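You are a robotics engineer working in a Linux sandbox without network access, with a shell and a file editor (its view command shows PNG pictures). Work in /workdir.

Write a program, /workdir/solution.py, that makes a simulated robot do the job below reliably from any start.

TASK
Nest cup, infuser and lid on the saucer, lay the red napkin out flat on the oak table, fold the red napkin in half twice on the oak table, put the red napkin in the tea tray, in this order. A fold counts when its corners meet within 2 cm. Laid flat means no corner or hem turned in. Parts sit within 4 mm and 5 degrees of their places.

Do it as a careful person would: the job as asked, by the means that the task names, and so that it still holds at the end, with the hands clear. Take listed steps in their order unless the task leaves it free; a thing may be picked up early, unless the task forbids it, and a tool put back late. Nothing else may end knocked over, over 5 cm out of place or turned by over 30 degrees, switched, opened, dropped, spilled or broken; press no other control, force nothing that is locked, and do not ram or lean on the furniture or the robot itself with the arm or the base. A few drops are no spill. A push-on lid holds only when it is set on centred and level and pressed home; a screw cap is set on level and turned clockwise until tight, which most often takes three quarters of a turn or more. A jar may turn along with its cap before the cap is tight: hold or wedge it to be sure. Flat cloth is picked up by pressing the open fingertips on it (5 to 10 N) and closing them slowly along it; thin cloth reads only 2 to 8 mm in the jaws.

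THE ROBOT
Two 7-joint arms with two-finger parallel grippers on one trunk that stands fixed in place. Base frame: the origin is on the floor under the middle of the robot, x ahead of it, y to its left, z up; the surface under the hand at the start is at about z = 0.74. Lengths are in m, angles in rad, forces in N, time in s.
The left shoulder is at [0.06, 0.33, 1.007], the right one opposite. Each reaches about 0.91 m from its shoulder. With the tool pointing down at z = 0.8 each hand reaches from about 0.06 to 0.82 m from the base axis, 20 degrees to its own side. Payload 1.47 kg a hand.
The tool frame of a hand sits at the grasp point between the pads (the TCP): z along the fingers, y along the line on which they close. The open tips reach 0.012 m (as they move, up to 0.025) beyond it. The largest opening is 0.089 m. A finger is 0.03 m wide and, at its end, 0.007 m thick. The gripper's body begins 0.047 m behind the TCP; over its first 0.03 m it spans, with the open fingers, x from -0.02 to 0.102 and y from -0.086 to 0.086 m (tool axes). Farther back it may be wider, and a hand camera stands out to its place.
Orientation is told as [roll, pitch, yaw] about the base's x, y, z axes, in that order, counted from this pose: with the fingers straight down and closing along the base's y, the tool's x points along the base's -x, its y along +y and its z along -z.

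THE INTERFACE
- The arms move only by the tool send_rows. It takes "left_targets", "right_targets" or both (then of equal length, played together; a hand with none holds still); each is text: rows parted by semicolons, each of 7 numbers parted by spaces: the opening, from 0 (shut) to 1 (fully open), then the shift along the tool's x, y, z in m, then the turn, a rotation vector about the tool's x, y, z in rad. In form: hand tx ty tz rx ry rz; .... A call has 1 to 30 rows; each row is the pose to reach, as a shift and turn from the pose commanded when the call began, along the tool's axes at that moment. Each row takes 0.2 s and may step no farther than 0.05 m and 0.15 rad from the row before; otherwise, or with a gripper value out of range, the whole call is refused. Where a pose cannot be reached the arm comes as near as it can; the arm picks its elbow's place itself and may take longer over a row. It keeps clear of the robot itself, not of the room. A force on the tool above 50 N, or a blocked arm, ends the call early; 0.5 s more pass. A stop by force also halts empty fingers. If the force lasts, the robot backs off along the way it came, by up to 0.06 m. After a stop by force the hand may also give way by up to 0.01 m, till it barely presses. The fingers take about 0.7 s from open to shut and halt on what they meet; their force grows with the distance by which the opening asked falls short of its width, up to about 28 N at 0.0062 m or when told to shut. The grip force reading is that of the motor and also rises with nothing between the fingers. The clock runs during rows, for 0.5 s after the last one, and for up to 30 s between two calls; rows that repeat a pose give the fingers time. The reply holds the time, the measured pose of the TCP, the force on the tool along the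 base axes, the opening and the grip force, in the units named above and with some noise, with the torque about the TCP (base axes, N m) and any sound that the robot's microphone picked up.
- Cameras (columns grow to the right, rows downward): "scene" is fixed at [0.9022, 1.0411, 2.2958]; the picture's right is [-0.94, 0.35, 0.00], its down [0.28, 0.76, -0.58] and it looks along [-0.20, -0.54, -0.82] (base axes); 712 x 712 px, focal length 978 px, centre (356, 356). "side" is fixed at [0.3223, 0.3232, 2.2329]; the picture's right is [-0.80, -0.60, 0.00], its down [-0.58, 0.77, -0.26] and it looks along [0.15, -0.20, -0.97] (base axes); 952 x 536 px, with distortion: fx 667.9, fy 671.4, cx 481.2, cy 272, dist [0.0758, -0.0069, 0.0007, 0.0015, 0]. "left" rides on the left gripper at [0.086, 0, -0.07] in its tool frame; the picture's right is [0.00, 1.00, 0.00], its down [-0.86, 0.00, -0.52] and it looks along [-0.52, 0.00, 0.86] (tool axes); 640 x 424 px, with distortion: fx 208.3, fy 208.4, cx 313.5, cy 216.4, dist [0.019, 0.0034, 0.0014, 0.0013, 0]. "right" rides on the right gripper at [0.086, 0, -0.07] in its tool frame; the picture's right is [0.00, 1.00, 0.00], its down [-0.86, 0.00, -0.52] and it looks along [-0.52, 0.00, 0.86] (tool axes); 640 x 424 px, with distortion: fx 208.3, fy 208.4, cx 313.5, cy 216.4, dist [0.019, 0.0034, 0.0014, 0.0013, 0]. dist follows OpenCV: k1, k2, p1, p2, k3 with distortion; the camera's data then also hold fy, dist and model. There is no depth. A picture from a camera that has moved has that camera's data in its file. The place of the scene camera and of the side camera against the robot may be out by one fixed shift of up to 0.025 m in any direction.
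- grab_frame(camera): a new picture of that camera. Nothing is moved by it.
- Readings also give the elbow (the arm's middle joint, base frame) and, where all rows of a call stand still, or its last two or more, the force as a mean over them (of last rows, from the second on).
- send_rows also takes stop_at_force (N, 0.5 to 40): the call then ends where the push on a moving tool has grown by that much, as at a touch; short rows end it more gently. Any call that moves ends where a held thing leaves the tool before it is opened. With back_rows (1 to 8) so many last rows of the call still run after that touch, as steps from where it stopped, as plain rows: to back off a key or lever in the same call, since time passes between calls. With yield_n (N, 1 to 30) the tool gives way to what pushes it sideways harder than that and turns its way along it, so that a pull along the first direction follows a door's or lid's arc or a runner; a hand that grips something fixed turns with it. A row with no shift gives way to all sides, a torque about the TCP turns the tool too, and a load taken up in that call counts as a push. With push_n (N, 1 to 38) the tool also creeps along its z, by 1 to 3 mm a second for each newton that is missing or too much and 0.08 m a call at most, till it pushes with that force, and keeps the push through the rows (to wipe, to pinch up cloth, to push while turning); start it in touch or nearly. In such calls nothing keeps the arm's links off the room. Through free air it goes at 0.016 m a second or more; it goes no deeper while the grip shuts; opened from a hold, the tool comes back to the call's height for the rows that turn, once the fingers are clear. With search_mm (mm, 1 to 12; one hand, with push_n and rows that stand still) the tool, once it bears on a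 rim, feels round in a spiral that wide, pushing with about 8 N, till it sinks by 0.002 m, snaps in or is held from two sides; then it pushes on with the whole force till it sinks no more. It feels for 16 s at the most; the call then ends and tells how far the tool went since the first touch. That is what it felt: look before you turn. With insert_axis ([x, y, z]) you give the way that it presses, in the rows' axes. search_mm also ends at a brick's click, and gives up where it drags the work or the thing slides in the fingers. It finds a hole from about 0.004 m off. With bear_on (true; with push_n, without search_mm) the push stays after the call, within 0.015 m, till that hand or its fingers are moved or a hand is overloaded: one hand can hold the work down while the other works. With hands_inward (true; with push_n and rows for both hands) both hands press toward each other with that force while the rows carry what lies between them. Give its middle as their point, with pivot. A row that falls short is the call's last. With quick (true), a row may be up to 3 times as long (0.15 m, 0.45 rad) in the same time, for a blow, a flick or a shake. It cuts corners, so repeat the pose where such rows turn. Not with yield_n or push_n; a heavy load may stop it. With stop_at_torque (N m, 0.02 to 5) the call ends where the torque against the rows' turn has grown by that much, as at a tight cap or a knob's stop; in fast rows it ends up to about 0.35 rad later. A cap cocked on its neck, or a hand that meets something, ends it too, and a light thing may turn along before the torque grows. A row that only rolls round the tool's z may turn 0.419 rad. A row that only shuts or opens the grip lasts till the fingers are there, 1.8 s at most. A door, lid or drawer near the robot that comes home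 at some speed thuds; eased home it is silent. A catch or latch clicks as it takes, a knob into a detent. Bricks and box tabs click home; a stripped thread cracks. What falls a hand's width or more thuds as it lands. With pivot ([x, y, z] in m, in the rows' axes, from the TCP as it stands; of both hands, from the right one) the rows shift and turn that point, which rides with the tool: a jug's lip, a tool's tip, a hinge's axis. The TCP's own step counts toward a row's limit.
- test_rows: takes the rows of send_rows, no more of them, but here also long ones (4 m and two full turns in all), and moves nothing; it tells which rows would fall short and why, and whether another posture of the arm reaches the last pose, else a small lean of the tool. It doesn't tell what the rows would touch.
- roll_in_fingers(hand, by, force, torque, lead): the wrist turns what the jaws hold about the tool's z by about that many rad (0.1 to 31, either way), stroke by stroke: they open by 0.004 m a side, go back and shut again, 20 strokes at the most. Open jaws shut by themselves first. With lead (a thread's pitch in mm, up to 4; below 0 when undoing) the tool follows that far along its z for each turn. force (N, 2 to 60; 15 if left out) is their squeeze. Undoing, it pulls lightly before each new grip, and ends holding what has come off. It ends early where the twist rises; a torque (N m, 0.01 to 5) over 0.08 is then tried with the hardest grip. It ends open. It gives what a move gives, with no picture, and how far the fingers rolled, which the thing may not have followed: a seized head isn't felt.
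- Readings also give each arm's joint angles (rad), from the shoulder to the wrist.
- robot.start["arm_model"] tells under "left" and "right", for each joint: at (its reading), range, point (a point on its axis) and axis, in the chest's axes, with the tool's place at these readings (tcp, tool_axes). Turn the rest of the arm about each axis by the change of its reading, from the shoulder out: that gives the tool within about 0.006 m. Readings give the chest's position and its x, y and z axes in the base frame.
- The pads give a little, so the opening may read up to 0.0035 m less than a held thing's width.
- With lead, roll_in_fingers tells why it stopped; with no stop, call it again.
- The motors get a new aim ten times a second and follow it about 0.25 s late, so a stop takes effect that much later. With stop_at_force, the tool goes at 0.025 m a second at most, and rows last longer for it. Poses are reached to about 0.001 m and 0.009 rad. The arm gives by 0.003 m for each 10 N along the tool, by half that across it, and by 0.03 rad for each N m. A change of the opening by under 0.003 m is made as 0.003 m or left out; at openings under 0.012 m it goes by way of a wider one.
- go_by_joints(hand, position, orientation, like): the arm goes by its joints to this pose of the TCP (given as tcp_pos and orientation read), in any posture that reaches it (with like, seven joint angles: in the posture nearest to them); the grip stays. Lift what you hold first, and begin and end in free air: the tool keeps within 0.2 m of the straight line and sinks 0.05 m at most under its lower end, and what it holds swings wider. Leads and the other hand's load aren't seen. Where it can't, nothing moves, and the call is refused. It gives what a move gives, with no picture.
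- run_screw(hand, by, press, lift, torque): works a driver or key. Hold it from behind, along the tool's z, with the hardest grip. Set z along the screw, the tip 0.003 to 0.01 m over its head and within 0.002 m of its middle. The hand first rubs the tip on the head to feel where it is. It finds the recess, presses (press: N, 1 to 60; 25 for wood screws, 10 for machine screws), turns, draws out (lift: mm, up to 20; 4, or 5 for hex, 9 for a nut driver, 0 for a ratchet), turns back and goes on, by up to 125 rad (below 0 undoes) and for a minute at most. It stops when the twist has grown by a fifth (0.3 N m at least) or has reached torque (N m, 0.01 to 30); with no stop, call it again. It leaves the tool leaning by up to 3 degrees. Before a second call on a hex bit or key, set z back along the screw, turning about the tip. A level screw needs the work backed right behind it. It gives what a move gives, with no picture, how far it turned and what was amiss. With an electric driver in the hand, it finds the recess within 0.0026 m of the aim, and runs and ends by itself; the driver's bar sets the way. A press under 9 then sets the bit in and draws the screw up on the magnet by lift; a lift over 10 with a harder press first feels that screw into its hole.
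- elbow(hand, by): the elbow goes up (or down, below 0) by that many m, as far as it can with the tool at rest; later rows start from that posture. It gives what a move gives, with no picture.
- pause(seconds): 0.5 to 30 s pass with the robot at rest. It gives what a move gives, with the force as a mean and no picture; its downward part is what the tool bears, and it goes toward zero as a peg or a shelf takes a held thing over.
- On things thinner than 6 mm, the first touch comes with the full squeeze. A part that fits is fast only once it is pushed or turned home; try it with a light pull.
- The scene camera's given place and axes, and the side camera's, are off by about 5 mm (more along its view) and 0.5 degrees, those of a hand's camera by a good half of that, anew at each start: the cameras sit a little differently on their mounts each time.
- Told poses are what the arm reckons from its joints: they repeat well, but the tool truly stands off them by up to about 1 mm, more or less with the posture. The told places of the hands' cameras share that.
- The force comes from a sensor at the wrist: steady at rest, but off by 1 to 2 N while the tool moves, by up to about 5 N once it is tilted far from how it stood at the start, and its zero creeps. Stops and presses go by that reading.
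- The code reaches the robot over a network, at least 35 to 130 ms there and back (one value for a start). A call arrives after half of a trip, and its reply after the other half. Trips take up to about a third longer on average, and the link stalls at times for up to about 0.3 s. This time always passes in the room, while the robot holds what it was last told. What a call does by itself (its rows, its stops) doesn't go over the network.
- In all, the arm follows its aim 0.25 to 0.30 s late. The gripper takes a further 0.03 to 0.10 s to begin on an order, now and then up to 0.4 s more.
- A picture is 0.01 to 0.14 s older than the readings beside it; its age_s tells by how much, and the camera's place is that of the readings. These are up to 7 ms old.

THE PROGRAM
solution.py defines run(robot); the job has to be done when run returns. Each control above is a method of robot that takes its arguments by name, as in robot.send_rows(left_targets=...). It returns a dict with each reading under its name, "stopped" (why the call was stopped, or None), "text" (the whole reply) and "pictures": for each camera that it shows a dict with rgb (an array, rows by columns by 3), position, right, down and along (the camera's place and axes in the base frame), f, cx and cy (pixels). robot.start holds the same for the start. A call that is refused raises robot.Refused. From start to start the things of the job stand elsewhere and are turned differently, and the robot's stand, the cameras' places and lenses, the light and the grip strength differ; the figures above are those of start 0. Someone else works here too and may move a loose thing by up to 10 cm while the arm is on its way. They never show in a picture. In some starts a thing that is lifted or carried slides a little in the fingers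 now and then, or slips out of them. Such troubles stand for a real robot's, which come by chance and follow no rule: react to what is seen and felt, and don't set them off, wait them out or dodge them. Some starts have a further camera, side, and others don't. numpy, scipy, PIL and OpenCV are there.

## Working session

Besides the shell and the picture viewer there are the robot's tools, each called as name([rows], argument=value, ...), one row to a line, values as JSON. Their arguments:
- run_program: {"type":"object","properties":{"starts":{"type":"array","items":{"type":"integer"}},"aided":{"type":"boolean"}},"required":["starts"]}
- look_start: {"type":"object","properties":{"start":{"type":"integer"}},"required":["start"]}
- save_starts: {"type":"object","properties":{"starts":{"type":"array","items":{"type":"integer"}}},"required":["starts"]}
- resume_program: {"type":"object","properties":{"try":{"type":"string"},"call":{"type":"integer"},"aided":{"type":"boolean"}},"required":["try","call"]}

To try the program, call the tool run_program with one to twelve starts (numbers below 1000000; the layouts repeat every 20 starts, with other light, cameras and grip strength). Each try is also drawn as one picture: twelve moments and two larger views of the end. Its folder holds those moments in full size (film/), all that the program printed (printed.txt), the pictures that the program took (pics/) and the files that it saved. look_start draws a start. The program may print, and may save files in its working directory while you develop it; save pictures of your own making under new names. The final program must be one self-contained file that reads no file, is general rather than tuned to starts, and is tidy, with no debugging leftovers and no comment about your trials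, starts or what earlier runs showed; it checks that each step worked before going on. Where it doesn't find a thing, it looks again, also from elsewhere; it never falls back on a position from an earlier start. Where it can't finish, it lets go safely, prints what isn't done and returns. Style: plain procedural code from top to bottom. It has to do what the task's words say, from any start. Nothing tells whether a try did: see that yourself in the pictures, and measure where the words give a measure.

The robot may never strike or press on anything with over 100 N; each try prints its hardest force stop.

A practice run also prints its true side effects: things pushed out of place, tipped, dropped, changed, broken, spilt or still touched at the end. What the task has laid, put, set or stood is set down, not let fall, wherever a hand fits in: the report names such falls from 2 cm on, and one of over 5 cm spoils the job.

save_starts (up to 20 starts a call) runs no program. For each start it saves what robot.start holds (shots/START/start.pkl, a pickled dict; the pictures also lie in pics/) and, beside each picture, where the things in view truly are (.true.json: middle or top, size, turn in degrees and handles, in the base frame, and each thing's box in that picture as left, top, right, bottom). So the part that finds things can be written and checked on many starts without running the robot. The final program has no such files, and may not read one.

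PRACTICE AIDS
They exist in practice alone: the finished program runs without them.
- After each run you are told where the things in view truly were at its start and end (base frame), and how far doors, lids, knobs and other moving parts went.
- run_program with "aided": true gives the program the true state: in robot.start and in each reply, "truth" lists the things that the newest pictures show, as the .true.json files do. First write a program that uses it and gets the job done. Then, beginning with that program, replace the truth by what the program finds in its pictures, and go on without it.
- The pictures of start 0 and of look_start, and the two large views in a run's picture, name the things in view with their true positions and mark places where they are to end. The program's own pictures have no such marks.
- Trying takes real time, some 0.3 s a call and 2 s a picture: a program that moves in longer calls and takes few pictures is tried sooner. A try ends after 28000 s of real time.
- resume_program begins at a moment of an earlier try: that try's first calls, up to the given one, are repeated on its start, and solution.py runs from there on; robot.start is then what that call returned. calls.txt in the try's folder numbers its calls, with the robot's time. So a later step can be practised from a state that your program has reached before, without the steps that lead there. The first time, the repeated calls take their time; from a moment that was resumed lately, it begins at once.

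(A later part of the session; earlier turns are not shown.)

```bash
cd /workdir; cat src/20_cam.py src/25_survey.py src/30_see_tea.py src/35_see_cloth.py src/50_survey.py
```

```text
# ---------------------------------------------------------------- cameras

def project(pic, pts):
    """Pixels of points given in the base frame, and their depth."""
    d = np.asarray(pts, float) - pic['position']
    z = d @ pic['along']
    zs = np.maximum(z, 1e-3)
    x, y = d @ pic['right'] / zs, d @ pic['down'] / zs
    k1, k2, p1, p2, k3 = pic.get('dist', np.zeros(5))
    r2 = np.minimum(x * x + y * y, 9.0)
    k = 1 + r2 * (k1 + r2 * (k2 + r2 * k3))
    u = (x * k + 2 * p1 * x * y + p2 * (r2 + 2 * x * x)) * pic['f'] + pic['cx']
    v = (y * k + p1 * (r2 + 2 * y * y) + 2 * p2 * x * y) * pic.get('fy', pic['f']) + pic['cy']
    return np.stack([u, v], -1), z


def topview(pic, corner, size, res, z, image=None):
    """The picture as a map of the level plane at z: rows run along x, columns along y."""
    X, Y = np.meshgrid(corner[0] + res * np.arange(size[0]), corner[1] + res * np.arange(size[1]), indexing='ij')
    uv, depth = project(pic, np.stack([X, Y, np.full_like(X, z)], -1))
    uv = uv.astype(np.float32)
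    uv[depth < 0.01] = -10
    return cv2.remap(pic['rgb'] if image is None else image, uv[..., 0], uv[..., 1], cv2.INTER_LINEAR)
# ---------------------------------------------------------------- seeing the table and the tray

def find_tray(pic):
    """The tray, a dark rectangle on the light table: its middle, its long direction and how well it shows."""
    res, corner = 0.005, np.array([0.10, -0.85])
    top = topview(pic, corner, (190, 250), res, TRAY_FLOOR + 0.01)[..., 0].astype(np.float32)
    seen = cv2.erode(np.uint8(top > 0), np.ones((7, 7)))
    light = cv2.GaussianBlur(np.log(top + 10), (0, 0), 1.2)
    rise = [cv2.Sobel(light, cv2.CV_32F, *order) / 8 * seen for order in ((0, 1), (1, 0))]
    i, j = np.mgrid[-56:57, -56:57] * res
    best = (0.0, None, 0.0)
    for angle in np.radians(np.arange(0, 180, 1.5)):
        score = 0
        for way, (length, width) in ((unit(angle), TRAY_SIZE), (unit(angle + np.pi / 2), TRAY_SIZE[::-1])):
            u, v = i * way[0] + j * way[1], j * way[0] - i * way[1]
            k = np.sign(u) * np.exp(-0.5 * ((np.abs(u) - length / 2) / 0.004) ** 2) * (np.abs(v) < width / 2 - 0.015)
            slope = np.tanh((rise[0] * way[0] + rise[1] * way[1]) / 0.12)
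            score = score + cv2.filter2D(np.float32(slope), -1, np.float32(k / np.abs(k).sum() / 2))
        if score.max() > best[0]:
            best = (score.max(), corner + res * np.array(np.unravel_index(score.argmax(), score.shape)), angle)
    return best[1], best[2], best[0]


def find_left_edge(pic):
    """y of the table's left edge: the first change of colour that runs all along the table. None if there is none."""
    res, corner = 0.002, np.array([0.42, 0.24])
    top = cv2.GaussianBlur(topview(pic, corner, (180, 230), res, TABLE).astype(np.float32), (0, 0), 1)
    change = np.abs(top[:, 4:] - top[:, :-4]).sum(-1) / (top[:, :-4].sum(-1) + 30)
    line = np.percentile(change, 40, axis=0)
    if line.max() < 0.10:
        return None
    first = np.argmax(line > 0.10)
    return corner[1] + res * (first + line[first:first + 4].argmax() + 2)

# ---------------------------------------------------------------- seeing the tea things

# For each round thing: its circles as (radius, height over its foot).
CIRCLES = {
    'saucer': [(0.055, 0.012), (0.023, 0.012)],
    'cup': [(0.0282, 0.075), (0.024, 0.075)],
    'infuser': [(0.0282, 0.063), (0.0218, 0.063)],
    'lid': [(0.0287, 0.011), (0.008, 0.031)],
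}


def edge_field(top, res):
    """Direction of the edges in a top view, as a doubled angle of length up to 1."""
    smooth = cv2.GaussianBlur(top.astype(np.float32), (0, 0), 0.8)
    g = cv2.Sobel(smooth, cv2.CV_32F, 0, 1) / 8 + 1j * cv2.Sobel(smooth, cv2.CV_32F, 1, 0) / 8
    floor = 0.02 * (smooth.sum(-1) / 3 + 30) * (res / 0.001) ** 0.5
    return (g * g).sum(-1) / ((np.abs(g) ** 2).sum(-1) + 3 * floor ** 2)


def spread(image, radius, res, width, turns=0):
    """Mean of an image over a ring round each pixel, weighted by the ring's direction if turns is 2."""
    n = int((radius + 2 * width) / res) + 1
    i, j = np.mgrid[-n:n + 1, -n:n + 1] * res
    w = np.exp(-0.5 * ((np.hypot(i, j) - radius) / width) ** 2)
    k = w * np.exp(1j * turns * np.arctan2(j, i)) / w.sum()
    out = cv2.filter2D(np.float32(image.real), -1, np.float32(k.real))
    return out + cv2.filter2D(np.float32(image.imag), -1, np.float32(k.imag)) if turns else out


def find_round(pic, name, around, reach, foot, res):
    """Middle (x, y) of a tea thing that stands at the height foot, and how well it shows (0 to 1)."""
    n = int(2 * (reach + 0.07) / res) + 1
    corner = np.asarray(around[:2]) - (n - 1) / 2 * res
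    score = np.zeros((n, n), np.float32)
    for (radius, height), share in zip(CIRCLES[name], (0.7, 0.3) if name in ('saucer', 'lid') else (0.5, 0.5)):
        top = topview(pic, corner, (n, n), res, foot + height)
        score += share * spread(edge_field(top, res), radius, res, max(0.0007, 0.6 * res), 2)
    top = topview(pic, corner, (n, n), res, foot + CIRCLES[name][0][1]).astype(np.float32) + 4
    green = (top[..., 1] - top[..., 0]) / (top[..., 1] + top[..., 0])
    blue = top[..., 2] / top.max(-1)
    light = top.sum(-1) / 3
    ring = lambda image, radius: spread(image, radius, res, 0.002)
    if name == 'saucer':
        fits = (ring(blue, 0.042) > 0.6) & (ring(light, 0.042) > 1.25 * ring(light, 0.064))
    elif name == 'infuser':
        fits = (ring(blue, 0.022) > 0.66) & (ring(green, 0.022) < 0.025)
    else:
        hollow = ring(light, 0.018) < 0.8 * ring(light, 0.0265)
        fits = (ring(green, 0.022) > 0.02) & (hollow if name == 'cup' else ~hollow)
    i, j = np.mgrid[:n, :n] - (n - 1) / 2
    best = np.where(fits & (np.hypot(i, j) * res <= reach), score, 0)
    i, j = np.unravel_index(best.argmax(), best.shape)
    if best[i, j] <= 0:
        return np.asarray(around[:2], float), 0.0
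    near = np.maximum(score[i - 2:i + 3, j - 2:j + 3] - 0.8 * score[i, j], 0)
    shift = (np.mgrid[-2:3, -2:3] * near).sum((1, 2)) / near.sum()
    return corner + (np.array([i, j]) + shift) * res, float(score[i, j])


FINGERTIP = np.array([0.0142, 0.0482, 0.0115])


def camera_shift(pic, p, R):
    """How far a hand's camera sits off its told place (tool axes), from the open fingertips over the bare table."""
    tips = [p + R @ (FINGERTIP * [1, side, 1]) for side in (-1, 1)]
    grey = pic['rgb'][..., 0].astype(np.float32)
    seen = []
    for u, v in project(pic, tips)[0].round().astype(int):
        patch = cv2.resize(grey[v - 25:v + 26, u - 35:u + 36], None, fx=5, fy=5, interpolation=cv2.INTER_CUBIC)
        dark = patch < (np.percentile(patch, 5) + np.median(patch[:25])) / 2
        _, label = cv2.connectedComponents(np.uint8(dark))
        if not label[-1].any():
            return None
        dark = label == np.bincount(label[-1][label[-1] > 0]).argmax()
        row = np.argmax(dark.sum(1) > 25)
        if row < 10 or row > 200 or not 45 < dark[row + 15].sum() < 115:
            return None
        seen.append([u - 35 + (np.nonzero(dark[row + 15])[0].mean() + 0.5) / 5 - 0.5, v - 25 + row / 5 - 0.5])
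    miss = lambda t: (project(dict(pic, position=pic['position'] + R @ t), tips)[0] - seen).ravel()
    fit = least_squares(miss, np.zeros(3), x_scale=0.001)
    return fit.x if np.abs(fit.fun).max() < 1.5 and np.linalg.norm(fit.x) < 0.015 else None
# ---------------------------------------------------------------- seeing the napkin

RES = 0.001
PERIOD = 0.0298
SLIVER = 0.0035
TRUE_CORNER = 0.8


def disc(radius):
    n = 2 * int(round(radius / RES)) + 1
    return cv2.getStructuringElement(cv2.MORPH_ELLIPSE, (n, n))


def local_mean(values, where, width):
    small = lambda image: cv2.GaussianBlur(cv2.resize(np.float32(image), None, fx=0.125, fy=0.125, interpolation=cv2.INTER_AREA), (0, 0), width / RES / 8)
    mean = (small(values * where) + 1e-4 * np.median(values[where])) / (small(where) + 1e-4)
    return cv2.resize(mean, values.shape[::-1])


def map_cloth(pic, middle, reach, z=TABLE + 0.001):
    """A map of the table round middle with the napkin's outline, or None if the napkin is not there."""
    n = int(2 * reach / RES) // 8 * 8
    corner = np.asarray(middle[:2]) - reach
    free = np.zeros(pic['rgb'].shape[:2], np.uint8)
    free[2:int(pic['cy']) + 28, 2:-2] = 1
    seen = topview(pic, corner, (n, n), RES, z, free) > 0
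    top = cv2.GaussianBlur(topview(pic, corner, (n, n), RES, z).astype(np.float32), (0, 0), 1) + 8
    redness, yellowness = np.log(top[..., 0] / top[..., 1]), np.log(top[..., 1] / top[..., 2])
    table = seen & (corner[1] + RES * np.arange(n) < S['edge'] + 0.004)
    if table.sum() < 5000:
        return None
    dye = redness - yellowness
    plain, strongest = np.percentile(dye[table], [10, 99.7])
    red = cv2.morphologyEx(np.uint8(table & (dye > plain + np.clip(0.65 * (strongest - plain), 0.42, 0.65))), cv2.MORPH_OPEN, disc(0.002))
    count, label, stats, _ = cv2.connectedComponentsWithStats(cv2.dilate(red, disc(0.02)))
    if red.sum() < 300:
        return None
    red &= label == 1 + stats[1:, cv2.CC_STAT_AREA].argmax()
    away = cv2.distanceTransform(1 - red, cv2.DIST_L2, 3) * RES
    core = cv2.morphologyEx(red, cv2.MORPH_CLOSE, disc(0.012)) > 0
    ring, pale = table & (away > 0.03) & (away < 0.08), core & (away > 0.003)
    if ring.sum() < 300 or pale.sum() < 100:
        return None
    low, high = local_mean(yellowness, pale, 0.05), local_mean(yellowness, ring, 0.03)
    cover = np.clip(np.maximum((high - yellowness) / np.maximum(high - low, 0.08),
                               (dye - local_mean(dye, ring, 0.03)) / 1.0), 0, 1) * table * (away < 0.032)
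    mask = cv2.morphologyEx(np.uint8((cover > 0.5) | (cv2.erode(np.uint8(core), disc(0.003)) > 0)), cv2.MORPH_OPEN, disc(0.002))
    outline = max(cv2.findContours(mask, cv2.RETR_EXTERNAL, cv2.CHAIN_APPROX_NONE)[0], key=cv2.contourArea)
    mask = cv2.drawContours(mask * 0, [outline], 0, 1, -1)
    outline = corner + RES * outline[:, 0, ::-1]
    if np.sum(outline[:, 0] * np.roll(outline[:, 1], -1) - outline[:, 1] * np.roll(outline[:, 0], -1)) < 0:
        outline = outline[::-1]
    return {'corner': corner, 'mask': np.float32(mask), 'seen': np.float32(seen), 'outline': outline, 'red': np.clip(redness, -1, 1.5),
            'area': mask.sum() * RES ** 2, 'middle': corner + RES * np.argwhere(mask).mean(0),
            'whole': bool(seen[cv2.dilate(mask, disc(0.006)) > 0].all()), 'top': top}


def sample(view, layer, pts):
    ij = np.float32((pts - view['corner']) / RES).reshape(-1, pts.shape[-2], 2)
    return cv2.remap(view[layer], ij[..., 1], ij[..., 0], cv2.INTER_LINEAR).reshape(pts.shape[:-1])


def fit_corner(view, tip, inward):
    """Fits a corner of the napkin, hems and checks, near a tip of the outline: place, way in, kind and match."""
    steps = np.arange(0.0015, 0.046, 0.003)
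    u, v = (g.ravel() for g in np.meshgrid(steps, steps))
    weight = np.exp(-(u + v) / 0.05)
    stripe = lambda t: np.tanh(2 * np.sin(2 * np.pi * (t - SLIVER) / PERIOD))
    patterns = np.array([(a * stripe(u) + 1.6) * (b * stripe(v) + 1.6) for a, b in ((1, 1), (1, -1), (-1, -1), (-1, 1))])
    patterns -= np.average(patterns, 1, weight)[:, None]
    patterns *= weight / np.sqrt((patterns ** 2) @ weight)[:, None]
    rim = np.arange(0.004, 0.036, 0.004)
    inner = np.array([np.r_[rim, rim * 0 + 0.0035], np.r_[rim * 0 + 0.0035, rim]])
    outer = np.array([np.r_[rim - 0.004, rim * 0 - 0.004, -0.003], np.r_[rim * 0 - 0.004, rim - 0.004, -0.003]])
    shifts = np.stack(np.meshgrid(*[np.arange(-0.0075, 0.008, 0.0015)] * 2), -1).reshape(-1, 1, 2)
    best = {'match': -1}
    for way in heading(inward) + np.radians(np.arange(-24, 25, 4)):
        hems = np.array([unit(way - np.pi / 4), unit(way + np.pi / 4)])
        red = sample(view, 'red', tip + shifts + np.c_[u, v] @ hems)
        red -= np.average(red, 1, weight)[:, None]
        likeness = red @ patterns.T / np.sqrt((red ** 2) @ weight + 1e-3)[:, None]
        shape = sample(view, 'mask', tip + shifts + inner.T @ hems).mean(1) - sample(view, 'mask', tip + shifts + outer.T @ hems).mean(1)
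        match = likeness * np.clip(shape, 0, 1)[:, None]
        i, kind = np.unravel_index(match.argmax(), match.shape)
        if match[i, kind] > best['match']:
            best = {'at': tip + shifts[i, 0], 'in': unit(way), 'kind': int(kind), 'match': float(match[i, kind])}
    return best


def weave(view, xy):
    """The direction of the checks round a place, up to quarter turns."""
    steps = np.arange(-0.021, 0.022, 0.002)
    pts = xy + np.stack(np.meshgrid(steps, steps, indexing='ij'), -1)
    gx, gy = np.gradient(sample(view, 'red', pts))
    slope = (gx + 1j * gy) * cv2.erode(sample(view, 'mask', pts), np.ones((5, 5)))
    return np.angle((slope ** 4 / (np.abs(slope) ** 2 + 1e-6)).sum()) / 4


def find_tips(view):
    """The tips of the outline. A tip's match is high where it is a true corner that lies flat."""
    outline = view['outline']
    length = np.r_[0, np.cumsum(np.linalg.norm(np.diff(outline, axis=0, append=outline[:1]), axis=1))]
    along = np.arange(0, length[-1], 0.002)
    pts = np.stack([np.interp(along, length[:-1], outline[:, k], period=length[-1]) for k in (0, 1)], -1)
    ahead, behind = (sum(np.roll(pts, -side * k, 0) - pts for k in range(4, 16)) for side in (1, -1))
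    angle = (heading(behind.T) - heading(ahead.T)) % (2 * np.pi)
    tips = []
    for i in np.argsort(angle):
        if angle[i] > 2.4 or len(tips) > 11:
            break
        near = np.arange(i - 8, i + 9) % len(pts)
        if angle[i] <= angle[near].min() and sample(view, 'seen', pts[i] + 0.006 * unit(np.arange(6)).T).min() > 0.5:
            inward = unit(heading(ahead[i]) + angle[i] / 2)
            tip = fit_corner(view, pts[i], inward)
            if tip['match'] < TRUE_CORNER:
                tip.update({'at': pts[i], 'in': inward})
            if all(np.linalg.norm(tip['at'] - other['at']) > 0.012 for other in tips):
                tips.append(dict(tip, angle=angle[i], weave=weave(view, pts[i] + 0.03 * inward)))
    return tips



def oblong(view):
    """The least rectangle round the napkin: its middle, the way of its long side, and its size."""
    middle, size, angle = cv2.minAreaRect(np.float32(view['outline']))
    return np.array(middle), unit(np.radians(angle) + (size[0] < size[1]) * np.pi / 2), np.sort(size)[::-1]


def shift_between(view, close, xy):
    """How far a close map shows the checks round xy from where an earlier map has them. None if the napkin has moved."""
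    if close is None:
        return None
    grid = lambda reach, step: np.stack(np.meshgrid(*[np.arange(-reach, reach + step / 2, step)] * 2), -1).reshape(-1, 2)
    patch = xy + grid(0.05, 0.0025)
    patch = patch[(sample(view, 'mask', patch) > 0.5) & (sample(close, 'seen', patch) > 0.5)]
    shifts = grid(0.009, 0.001)
    if len(patch) < 100:
        return None
    likeness = np.corrcoef(sample(view, 'red', patch), sample(close, 'red', patch + shifts[:, None]))[0, 1:]
    shift = shifts[np.nan_to_num(likeness).argmax()]
    around = xy + grid(0.18, 0.004)
    around = around[sample(close, 'seen', around + shift) > 0.5]
    before, now = sample(view, 'mask', around), sample(close, 'mask', around + shift)
    log('   shift', shift * 1000, 'likeness %.2f overlap %.2f' % (likeness.max(), np.minimum(before, now).sum() / np.maximum(before, now).sum()))  # dbg
    if likeness.max() > 0.6 and np.minimum(before, now).sum() > 0.85 * np.maximum(before, now).sum():
        return shift
# ---------------------------------------------------------------- looking round

PARK = {'left': np.array([0.42, 0.46, 1.10]), 'right': np.array([0.45, -0.36, 1.10])}
TRAY_VIEWS = [(0.58, -0.25, 1.10), (0.60, -0.08, 1.06), (0.60, -0.42, 1.06), (0.45, -0.25, 1.06)]


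def go(hand, p, R):
    """Goes to a pose through free air, by the joints if it is far or turned much."""
    turn = Rotation.from_matrix(axes(hand).T @ R).magnitude()
    if (turn > 0.8 or np.linalg.norm(p - pos(hand)) > 0.25) and min(p[2], pos(hand)[2]) > 0.9 and jump(hand, p, R):
        return True
    return move(hand, p, R=R)


def park(hand):
    if pos(hand)[2] < 0.95:
        move(hand, at(pos(hand), 0.96))
    jump(hand, PARK[hand], tool()) or move(hand, PARK[hand], R=tool())


def calibrate(hand, poses):
    """Measures where the hand's camera truly sits, from its own fingertips in front of the light table."""
    brightest = 0
    for p, R in poses:
        go(hand, p, R)
        pic = look(hand)
        brightest = np.maximum(brightest, pic['rgb'])
        shift = camera_shift(dict(pic, rgb=brightest), pos(hand), axes(hand))
        log('shift', hand, shift)  # dbg
        if shift is not None:
            S['shift'][hand] = shift
            return


def survey():
    """Finds the tray and the free strip of table beside it."""
    grip(HANDS, 1.0)
    if pos('right')[1] < -0.4:
        move('right', PARK['right'])
    park('left')
    calibrate('right', [(np.array([x, y, 0.98]), tool(np.pi / 2)) for x, y in ((0.58, 0.02), (0.62, 0.04), (0.55, 0.0))])
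    for view in TRAY_VIEWS:
        go('right', np.array(view), tool())
        middle, angle, score = find_tray(look('right'))
        if score > 0.5:
            break
    else:
        raise Failed('the tea tray is not found')
    S['tray'], S['tray way'] = middle, unit(angle)
    for x, y in ((0.60, 0.36), (0.62, 0.48), (0.58, 0.28)):
        go('left', np.array([x, y, 1.08]), tool())
        S['edge'] = find_left_edge(look('left'))
        if S['edge']:
            break
    else:
        raise Failed("the table's edge is not found")
    calibrate('left', [(np.array([x, S['edge'] - dy, 0.91]), tool()) for x, dy in ((0.52, 0.2), (0.6, 0.19), (0.55, 0.23))])
    park('left')
    log('tray', middle, np.degrees(angle), score, 'edge', S['edge'])  # dbg
```

```bash
cd /workdir; cat src/55_tea.py src/65_flatten.py; cat layouts.json | head -c 3000
```

```text
# ---------------------------------------------------------------- nesting the tea things

HEIGHT = {'saucer': 0.012, 'cup': 0.075, 'infuser': 0.063, 'lid': 0.031}
NESTED_FOOT = {'saucer': TRAY_FLOOR, 'cup': 0.7497, 'infuser': 0.7726, 'lid': 0.8287}
# For each thing: the width that is gripped, the opening to come with, and the fingertips' height over its foot.
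GRASP = {'cup': (0.057, 0.9, 0.050), 'infuser': (0.057, 0.9, 0.054), 'lid': (0.017, 0.5, 0.021)}


def find_in_tray(name):
    """Looks over the tray, from one place after another, till the thing shows standing. Its middle, or None."""
    for view in TRAY_VIEWS:
        go('right', np.array(view), tool())
        pic = look('right')
        S['places'] = {other: find_round(pic, other, S['tray'], 0.36, TRAY_FLOOR, 0.002) for other in HEIGHT}
        log('find', name, S['places'][name])  # dbg
        if S['places'][name][1] > 0.45:
            return S['places'][name][0]


def find_near(pic, name, xy, foot, reach):
    """A thing's middle from close by, or None."""
    xy, score = find_round(pic, name, xy, reach, foot, 0.0015)
    if score > 0.3:
        xy, score = find_round(pic, name, xy, 0.005, foot, 0.0006)
    log('   near', name, xy, '%.2f' % score)  # dbg
    return xy if score > 0.3 else None


def free_yaw(name, xy):
    """The hand's turn that leaves the open fingers the most room."""
    others = [p for other, (p, score) in S['places'].items()
              if other not in (name, 'saucer') and score > 0.45 and np.linalg.norm(p - xy) > 0.04]

    def merit(yaw):
        fingers = [xy + side * 0.045 * unit(yaw + np.pi / 2) for side in (-1, 1)]
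        room = min([np.linalg.norm(f - p) for f in fingers for p in others] + [0.08])
        return room - 0.005 * abs(yaw - np.pi)

    return max(np.pi + np.linspace(-1.4, 1.4, 15), key=merit)


def pick(name, xy, foot):
    """Grips a tea thing from above and lifts it a little. True if it is in the hand."""
    width, opening, tips = GRASP[name]
    yaw = free_yaw(name, xy)
    R, z = tool(yaw), foot + tips + tip_reach(width / WIDEST)
    hover = max(foot + HEIGHT[name], TRAY_FLOOR + HEIGHT['cup']) + 0.05
    go('right', at(xy, max(hover, 0.93)), R)
    move('right', at(xy + 0.02 * unit(yaw), hover), opening=opening)
    for _ in range(4):
        seen = find_near(look('right'), name, xy, foot, 0.13)
        if seen is None:
            return False
        moved, xy = np.linalg.norm(seen - xy), seen
        if moved < 0.012:
            break
        move('right', at(xy + 0.02 * unit(yaw), hover))
    move('right', at(xy, hover), at(xy, foot + HEIGHT[name] + 0.04))
    clear = move('right', at(xy, z), step=0.005, stop_at_force=4)
    seen = find_near(look('right'), name, xy, foot, 0.03) if clear else None
    if seen is None or np.linalg.norm(seen - xy) > 0.008:
        move('right', at(xy, hover))
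        return False
    if np.linalg.norm(seen - xy) > 0.001:
        move('right', at(seen, z))
    touch = width / WIDEST
    grip(['right'], touch + 0.1, touch + 0.04, touch - 0.02, 0.0)
    log('gripped', name, gap('right'))  # dbg
    if abs(gap('right') - width) < 0.007 and move('right', pos('right') + 0.02 * UP, step=0.01):
        return True
    grip(['right'], opening)
    move('right', at(pos('right'), hover))
    return False


def find_held(pic, name, foot):
    """Where the held thing's foot is, counted from the TCP, or None."""
    xy = find_near(pic, name, pos('right'), foot, 0.015)
    if xy is None:
        return None
    ray = (xy - pic['position'][:2]) / (foot + CIRCLES[name][0][1] - pic['position'][2])
    tries = [(*find_round(pic, name, xy + ray * dz, 0.002, foot + dz, 0.0006), dz) for dz in np.arange(-0.012, 0.0041, 0.001)]
    xy, score, dz = max(tries, key=lambda t: t[1])
    log('   held', name, (xy - pos('right')[:2]) * 1000, 'dz %.0f' % (dz * 1000), '%.2f' % score)  # dbg
    return at(xy, foot + dz) - pos('right')


def set_on(name, base, correction):
    """Sets the held thing on its base and lets go. False if it left the hand before."""
    width, opening, tips = GRASP[name]
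    held = -(tips + tip_reach(width / WIDEST)) * UP
    rim = NESTED_FOOT[base] + HEIGHT[base]
    back = -axes('right')[:2, 0] * 0.055
    carry = max(rim, TRAY_FLOOR + HEIGHT['cup']) + 0.015 - held[2]
    for _ in range(4):
        move('right', at(pos('right'), carry), at(S['stack'] + back, carry), at(S['stack'] + back, rim + 0.03 - held[2]), step=0.025)
        if gap('right') < width - 0.007:
            return False
        pic = look('right')
        seen = find_near(pic, base, S['stack'], NESTED_FOOT[base], 0.13)
        if seen is None:
            move('right', at(S['stack'] + back, carry + 0.08))
            seen = find_near(look('right'), base, S['stack'], NESTED_FOOT[base], 0.13)
        if seen is None:
            continue
        moved, S['stack'] = np.linalg.norm(seen - S['stack']), seen
        if moved > 0.012:
            continue
        seen = find_held(pic, name, (pos('right') + held)[2])
        held = held if seen is None else seen
        aim = S['stack'] + correction
        move('right', at(aim, rim + 0.03) - held, at(aim, rim + 0.006) - held, step=0.015)
        move('right', at(aim, NESTED_FOOT[name] - 0.012) - held, step=0.004, stop_at_force=4)
        high = (pos('right') + held)[2] - NESTED_FOOT[name]
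        log('down', name, 'high %.4f' % high, S['reply']['right_wrist_force'], gap('right'))  # dbg
        if gap('right') < width - 0.007:
            return False
        if high < 0.006:
            touch = width / WIDEST
            grip(['right'], touch - 0.02, touch + 0.04, touch + 0.1, opening)
            move('right', pos('right') + 0.05 * UP, step=0.015)
            return True
    raise Failed('the %s does not go on the %s' % (name, base))


def nest(name, base):
    """Puts one tea thing on another, and looks from above whether it sits centred."""
    xy, foot, correction = find_in_tray(name), TRAY_FLOOR, np.zeros(2)
    for _ in range(7):
        if xy is None:
            raise Failed('the %s is not found standing' % name)
        if pick(name, xy, foot):
            set_on(name, base, correction)
        move('right', at(pos('right'), 0.93), at(S['stack'] - axes('right')[:2, 0] * 0.06, 0.93), opening=1.0)
        xy, foot = find_near(look('right'), name, S['stack'], NESTED_FOOT[name], 0.012), NESTED_FOOT[name]
        true_log(name, 'right')  # dbg
        if xy is None:
            xy, foot = find_in_tray(name), TRAY_FLOOR
        elif np.linalg.norm(xy - S['stack']) > 0.0022:
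            correction = correction + 0.7 * (S['stack'] - xy)
        else:
            return
    raise Failed('the %s does not sit centred on the %s' % (name, base))


def nest_tea():
    S['stack'] = find_in_tray('saucer')
    if S['stack'] is None:
        raise Failed('the saucer is not found')
    nest('cup', 'saucer')
    nest('infuser', 'cup')
    nest('lid', 'infuser')
    park('right')

# ---------------------------------------------------------------- laying the napkin flat

NEAR_HEM = 0.30
INSET, FLAP = 0.013, 0.034
OUTWARD = {'left': 1, 'right': -1}
# Strokes (x, z) of the hands. Drawn over the table's near edge, a hem that is turned under comes out again.
OVER_THE_EDGE = [(0.19, 1.08), (0.19, 0.94), (0.30, 0.91), (0.50, 0.795)]
TOWARD_THE_ROBOT = [(0.71, 1.08), (0.70, 1.04), (0.62, 1.005), (0.43, 0.80)]


def choose_lane():
    """y of the middle of the free strip of table on which the napkin is worked."""
    way = S['tray way']
    sides = np.linspace(-0.5, 0.5, 21)
    tray = np.array([S['tray'] + a * TRAY_SIZE[0] * way + b * TRAY_SIZE[1] * np.array([-way[1], way[0]]) for a in sides for b in sides])
    S['tray side'] = tray[tray[:, 0] < 0.72, 1].max()
    S['lane'] = min(max(0.1, S['tray side'] + 0.25), (S['tray side'] + S['edge']) / 2)


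def flat_corners(view):
    """The napkin's corners (near right, far right, far left, near left) if it lies flat, else None."""
    tips = sorted(view['tips'], key=lambda t: -t['match'])[:4]
    if len(tips) < 4 or tips[3]['match'] < 0.65:
        return None
    tips.sort(key=lambda t: heading(t['at'] - view['middle']))
    corners = np.array([t['at'] for t in tips])
    sides = np.roll(corners, -1, 0) - corners
    lengths = np.linalg.norm(sides, axis=1)
    out = np.max([(view['outline'] - c) @ [s[1], -s[0]] / n for c, s, n in zip(corners, sides, lengths)], axis=0)
    log('   flat?', lengths, 'area %.4f' % view['area'], 'out %.4f %.4f' % (out.min(), out.max()), [round(t['match'], 2) for t in tips])  # dbg
    if lengths.min() > SIDE - 0.011 and out.min() > -0.011 and view['area'] > 0.975 * SIDE ** 2 and min(t['match'] for t in tips) > 0.75:
        return corners


def tip_worth(tip):
    failures = sum(np.linalg.norm(tip['at'] - xy) < 0.02 for xy in S['tried'])
    return tip['match'] + is_corner(tip) + 0.3 * max(0.0, 1.9 - tip['angle']) - 0.8 * failures


def neighbours(a, b):
    """Whether two tips are true corners with one hem between them: their checks then differ."""
    return is_corner(a) and is_corner(b) and (a['kind'] - b['kind']) % 2 == 1


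def tip_pinches(hand, tip, toward, goal=None, then=None):
    """The ways to pinch a tip. The cloth rises best along its weave; the ridge should point toward the other hand."""
    if tip['match'] > TRUE_CORNER:
        u, v = sorted((unit(heading(tip['in']) + s * np.pi / 4) for s in (-1, 1)), key=lambda hem: -(hem @ toward))
        options = [(INSET * u + FLAP * v, u, -v, 0.0, INSET), (FLAP * u + INSET * v, v, -u, 0.6, FLAP + 0.017)]
    else:
        u = unit(heading(tip['in']) + np.clip(wrap(heading(toward) - heading(tip['in'])), -0.8, 0.8))
        options = [(0.028 * tip['in'], unit(tip['weave'] + k * np.pi / 2), -tip['in'], 0.2, 0.035) for k in (0, 1)]
        options += [(0.026 * tip['in'], tip['in'], np.zeros(2), 0.0 if tip['angle'] < 1.1 else 0.5, 0.03)]
    turn = 0.0 if then is None else wrap(heading(then) - heading(u))
    return [dict(way, turn=turn, inset=inset, flap=np.sign(flap @ way['pose'][1][:2, 1]), end=np.sign(-offset @ way['pose'][1][:2, 0]))
            for offset, ridge, flap, cost, inset in options for way in pinches(hand, tip['at'] + offset, ridge, cost, goal, turn)]


def stroke_of(view, left, right):
    """The way along x in which the hands lead the napkin with its face up, and the x at which they end."""
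    across = left['at'] - right['at']
    if (view['middle'] - right['at']) @ [across[1], -across[0]] > 0:
        return -1, NEAR_HEM + 0.035
    return 1, NEAR_HEM + SIDE - 0.045


def choose_tips(view):
    """The two tips that are best to lift the napkin by, and the pinches for them (None if out of reach)."""
    options = []
    heap = view['area'] < 0.8 * SIDE ** 2
    tips = sorted(view['tips'], key=tip_worth)[-6:]
    for a in tips:
        for b in tips:
            apart = a['at'] - b['at']
            diagonal = heap and is_corner(a) and is_corner(b) and not neighbours(a, b)
            if (0.12 if heap else 0.24) < np.linalg.norm(apart) < SIDE + 0.012 and apart[1] > -0.3 * abs(apart[0]) and not diagonal:
                way, end = stroke_of(view, a, b)
                grasps = pinch_pair(*(tip_pinches(hand, tip, -side * apart, np.array([end, S['lane'] + side * 0.15]), [0, -side])
                                      for hand, tip, side in (('left', a, 1), ('right', b, -1))))
                worth = tip_worth(a) + tip_worth(b) + min(np.linalg.norm(apart), 0.3)
                if heap:
                    worth += neighbours(a, b) * (3 if grasps else 1) + 0.5 * apart[1]
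                else:
                    worth += 3 * way - 2.5 * (apart[1] > abs(apart[0])) * S['unturned']
                if grasps:
                    worth += 0.6 - 0.5 * (grasps['left']['cost'] + grasps['right']['cost'])
                if grasps or (view['area'] < 0.45 * SIDE ** 2 and b['at'][0] > 0.5):
                    options.append((worth, a, b, grasps))
    if not options:
        return None, tips[-1], None
    left, right, grasps = max(options, key=lambda option: option[0])[1:]
    apart = left['at'] - right['at']
    S['unturned'] = not heap and apart[1] > abs(apart[0])
    return left, right, grasps


def drag(tip):
    """The left hand draws the napkin by a tip to where the right hand reaches it."""
    goal = np.array([0.38, S['lane'] - 0.11])
    ways = [way for side in (-1, 1) for way in tip_pinches('left', tip, unit(heading(tip['in']) + side * 0.7))]
    grasp = min(ways, key=lambda way: way['cost'], default=None)
    if grasp is None:
        raise Failed('the napkin is out of reach')
    if pinch_tips({'left': tip}, {'left': grasp}):
        start = fingertips('left')[:2]
        if np.linalg.norm(start - goal) > 0.2:
            turn = wrap(heading(start - goal) - heading(tip['in']))
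            yaw = np.pi + heading(goal - SHOULDER['left']) + np.clip(wrist_turn('left', goal, grasp['yaw']) + turn, -2.4, 2.4)
            lead({'left': [(*start, TABLE + 0.05, grasp['yaw']), (*(goal + SKIM * unit(heading(start - goal))), TABLE + 0.04, yaw)]})
            skim('left', goal, yaw)
            S['napkin'] = goal + [0.14, 0.11]
        else:
            lay_in_line('left')
    put_down()


def spread_and_lay(view, left, right, grasps):
    """Lifts the napkin by two tips, draws them apart and lays it down in one long stroke."""
    if not pinch_tips({'left': left, 'right': right}, grasps):
        return put_down()
    way, end = stroke_of(view, left, right)
    yaws = {}
    for hand, grasp in grasps.items():
        spot = np.array([0.5, S['lane'] + OUTWARD[hand] * 0.15])
        yaws[hand] = np.pi + heading(spot - SHOULDER[hand]) + np.clip(wrist_turn(hand, spot, grasp['yaw']) + grasp['turn'], -2.5, 2.5)
    places = lambda half, *steps: {hand: [(x, S['lane'] + OUTWARD[hand] * half, z, yaws[hand]) for x, z in steps] for hand in HANDS}
    half = np.linalg.norm(fingertips('left') - fingertips('right')) / 2
    full = (SIDE - grasps['left']['inset'] - grasps['right']['inset']) / 2 - 0.001
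    if half > full - 0.006 or (neighbours(left, right) and view['area'] < 0.8 * SIDE ** 2):
        half = full = max(full, min(half, 0.152))
    log('   lay', 'way', way, 'half %.3f' % half, [(round(wrap(g['yaw']), 1), g['tilt'], round(g['turn'], 1), round(g['inset'], 3)) for g in grasps.values()])  # dbg
    if not (lead({hand: [(*fingertips(hand)[:2], 0.9, grasps[hand]['yaw'])] for hand in HANDS}, step=0.04)
            and lead(places(half, (0.44, 1.09)), step=0.04)):
        return put_down()
    if half < full:
        half = full if lead(places(full, (0.44, 1.09)), step=0.002, stop_at_force=2) else (fingertips('left') - fingertips('right'))[1] / 2 - 0.005
        log('   taut %.3f' % (2 * half), gap('left'), gap('right'))  # dbg
    stroke = OVER_THE_EDGE if way > 0 else TOWARD_THE_ROBOT
    if all(holds(hand) for hand in HANDS) and lead(places(half, (0.44, 1.09), stroke[0]), step=0.03, hold=3):
        snap(HANDS, 'hang')  # dbg
        if lead(places(half, *stroke[1:], (end - way * 0.03, TABLE + 0.036))):
            lead(places(half, (end - way * SKIM, TABLE + 0.005), (end, TABLE + 0.004)), step=0.008)
    S['napkin'] = np.array([0.48, S['lane']])
    put_down()


def spread_further(view):
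    """One step toward a flat napkin: by two tips if both hands reach them, else by one."""
    left, right, grasps = choose_tips(view)
    log('pair' if grasps else 'drag', *[(t['at'], round(t['match'], 2), int(t['kind'])) for t in (left, right) if t])  # dbg
    if grasps:
        spread_and_lay(view, left, right, grasps)
    else:
        drag(right)
[{"tray": [0.538, -0.303], "yaw": 72.0, "edge": 0.535, "near": 0.269, "stack": [0.49, -0.453]}, {"tray": [0.547, -0.374], "yaw": -156.0, "edge": 0.435, "near": 0.269, "stack": [0.692, -0.31]}, {"tray": [0.481, -0.357], "yaw": 23.0, "edge": 0.385, "near": 0.21899999999999997, "stack": [0.336, -0.42]}, {"tray": [0.46, -0.122], "yaw": 84.0, "edge": 0.585, "near": 0.269, "stack": [0.444, -0.279]}, {"tray": [0.535, -0.194], "yaw": -163.0, "edge": 0.535, "near": 0.269, "stack": [0.686, -0.146]}, {"tray": [0.447, -0.408], "yaw": 68.0, "edge": 0.435, "near": 0.21899999999999997, "stack": [0.389, -0.555]}, {"tray": [0.489, -0.183], "yaw": 0.0, "edge": 0.585, "near": 0.21899999999999997, "stack": [0.331, -0.184]}, {"tray": [0.494, -0.157], "yaw": -64.0, "edge": 0.535, "near": 0.21899999999999997, "stack": [0.425, -0.014]}, {"tray": [0.435, -0.103], "yaw": 84.0, "edge": 0.535, "near": 0.269, "stack": [0.42, -0.26]}, {"tray": [0.449, -0.373], "yaw": -73.0, "edge": 0.485, "near": 0.21899999999999997, "stack": [0.403, -0.222]}, {"tray": [0.539, -0.282], "yaw": -171.0, "edge": 0.435, "near": 0.269, "stack": [0.695, -0.257]}, {"tray": [0.495, -0.301], "yaw": -1.0, "edge": 0.435, "near": 0.21899999999999997, "stack": [0.337, -0.297]}, {"tray": [0.405, -0.407], "yaw": -91.0, "edge": 0.435, "near": 0.269, "stack": [0.407, -0.249]}, {"tray": [0.53, -0.272], "yaw": 146.0, "edge": 0.485, "near": 0.269, "stack": [0.661, -0.36]}, {"tray": [0.571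, -0.245], "yaw": 161.0, "edge": 0.535, "near": 0.269, "stack": [0.72, -0.297]}, {"tray": [0.557, -0.36], "yaw": 11.0, "edge": 0.435, "near": 0.269, "stack": [0.402, -0.389]}, {"tray": [0.487, -0.103], "yaw": -105.0, "edge": 0.535, "near": 0.21899999999999997, "stack": [0.529, 0.049]}, {"tray": [0.452, -0.275], "yaw": 87.0, "edge": 0.485, "near": 0.269, "stack": [0.443, -0.433]}, {"tray": [0.538, -0.3], "yaw": 127.0, "edge": 0.535, "near": 0.269, "stack": [0.633, -0.426]}, {"tray": [0.534, -0.244], "yaw": -51.0, "edge": 0.435, "near": 0.269, "stack": [0.435, -0.121]}]
```

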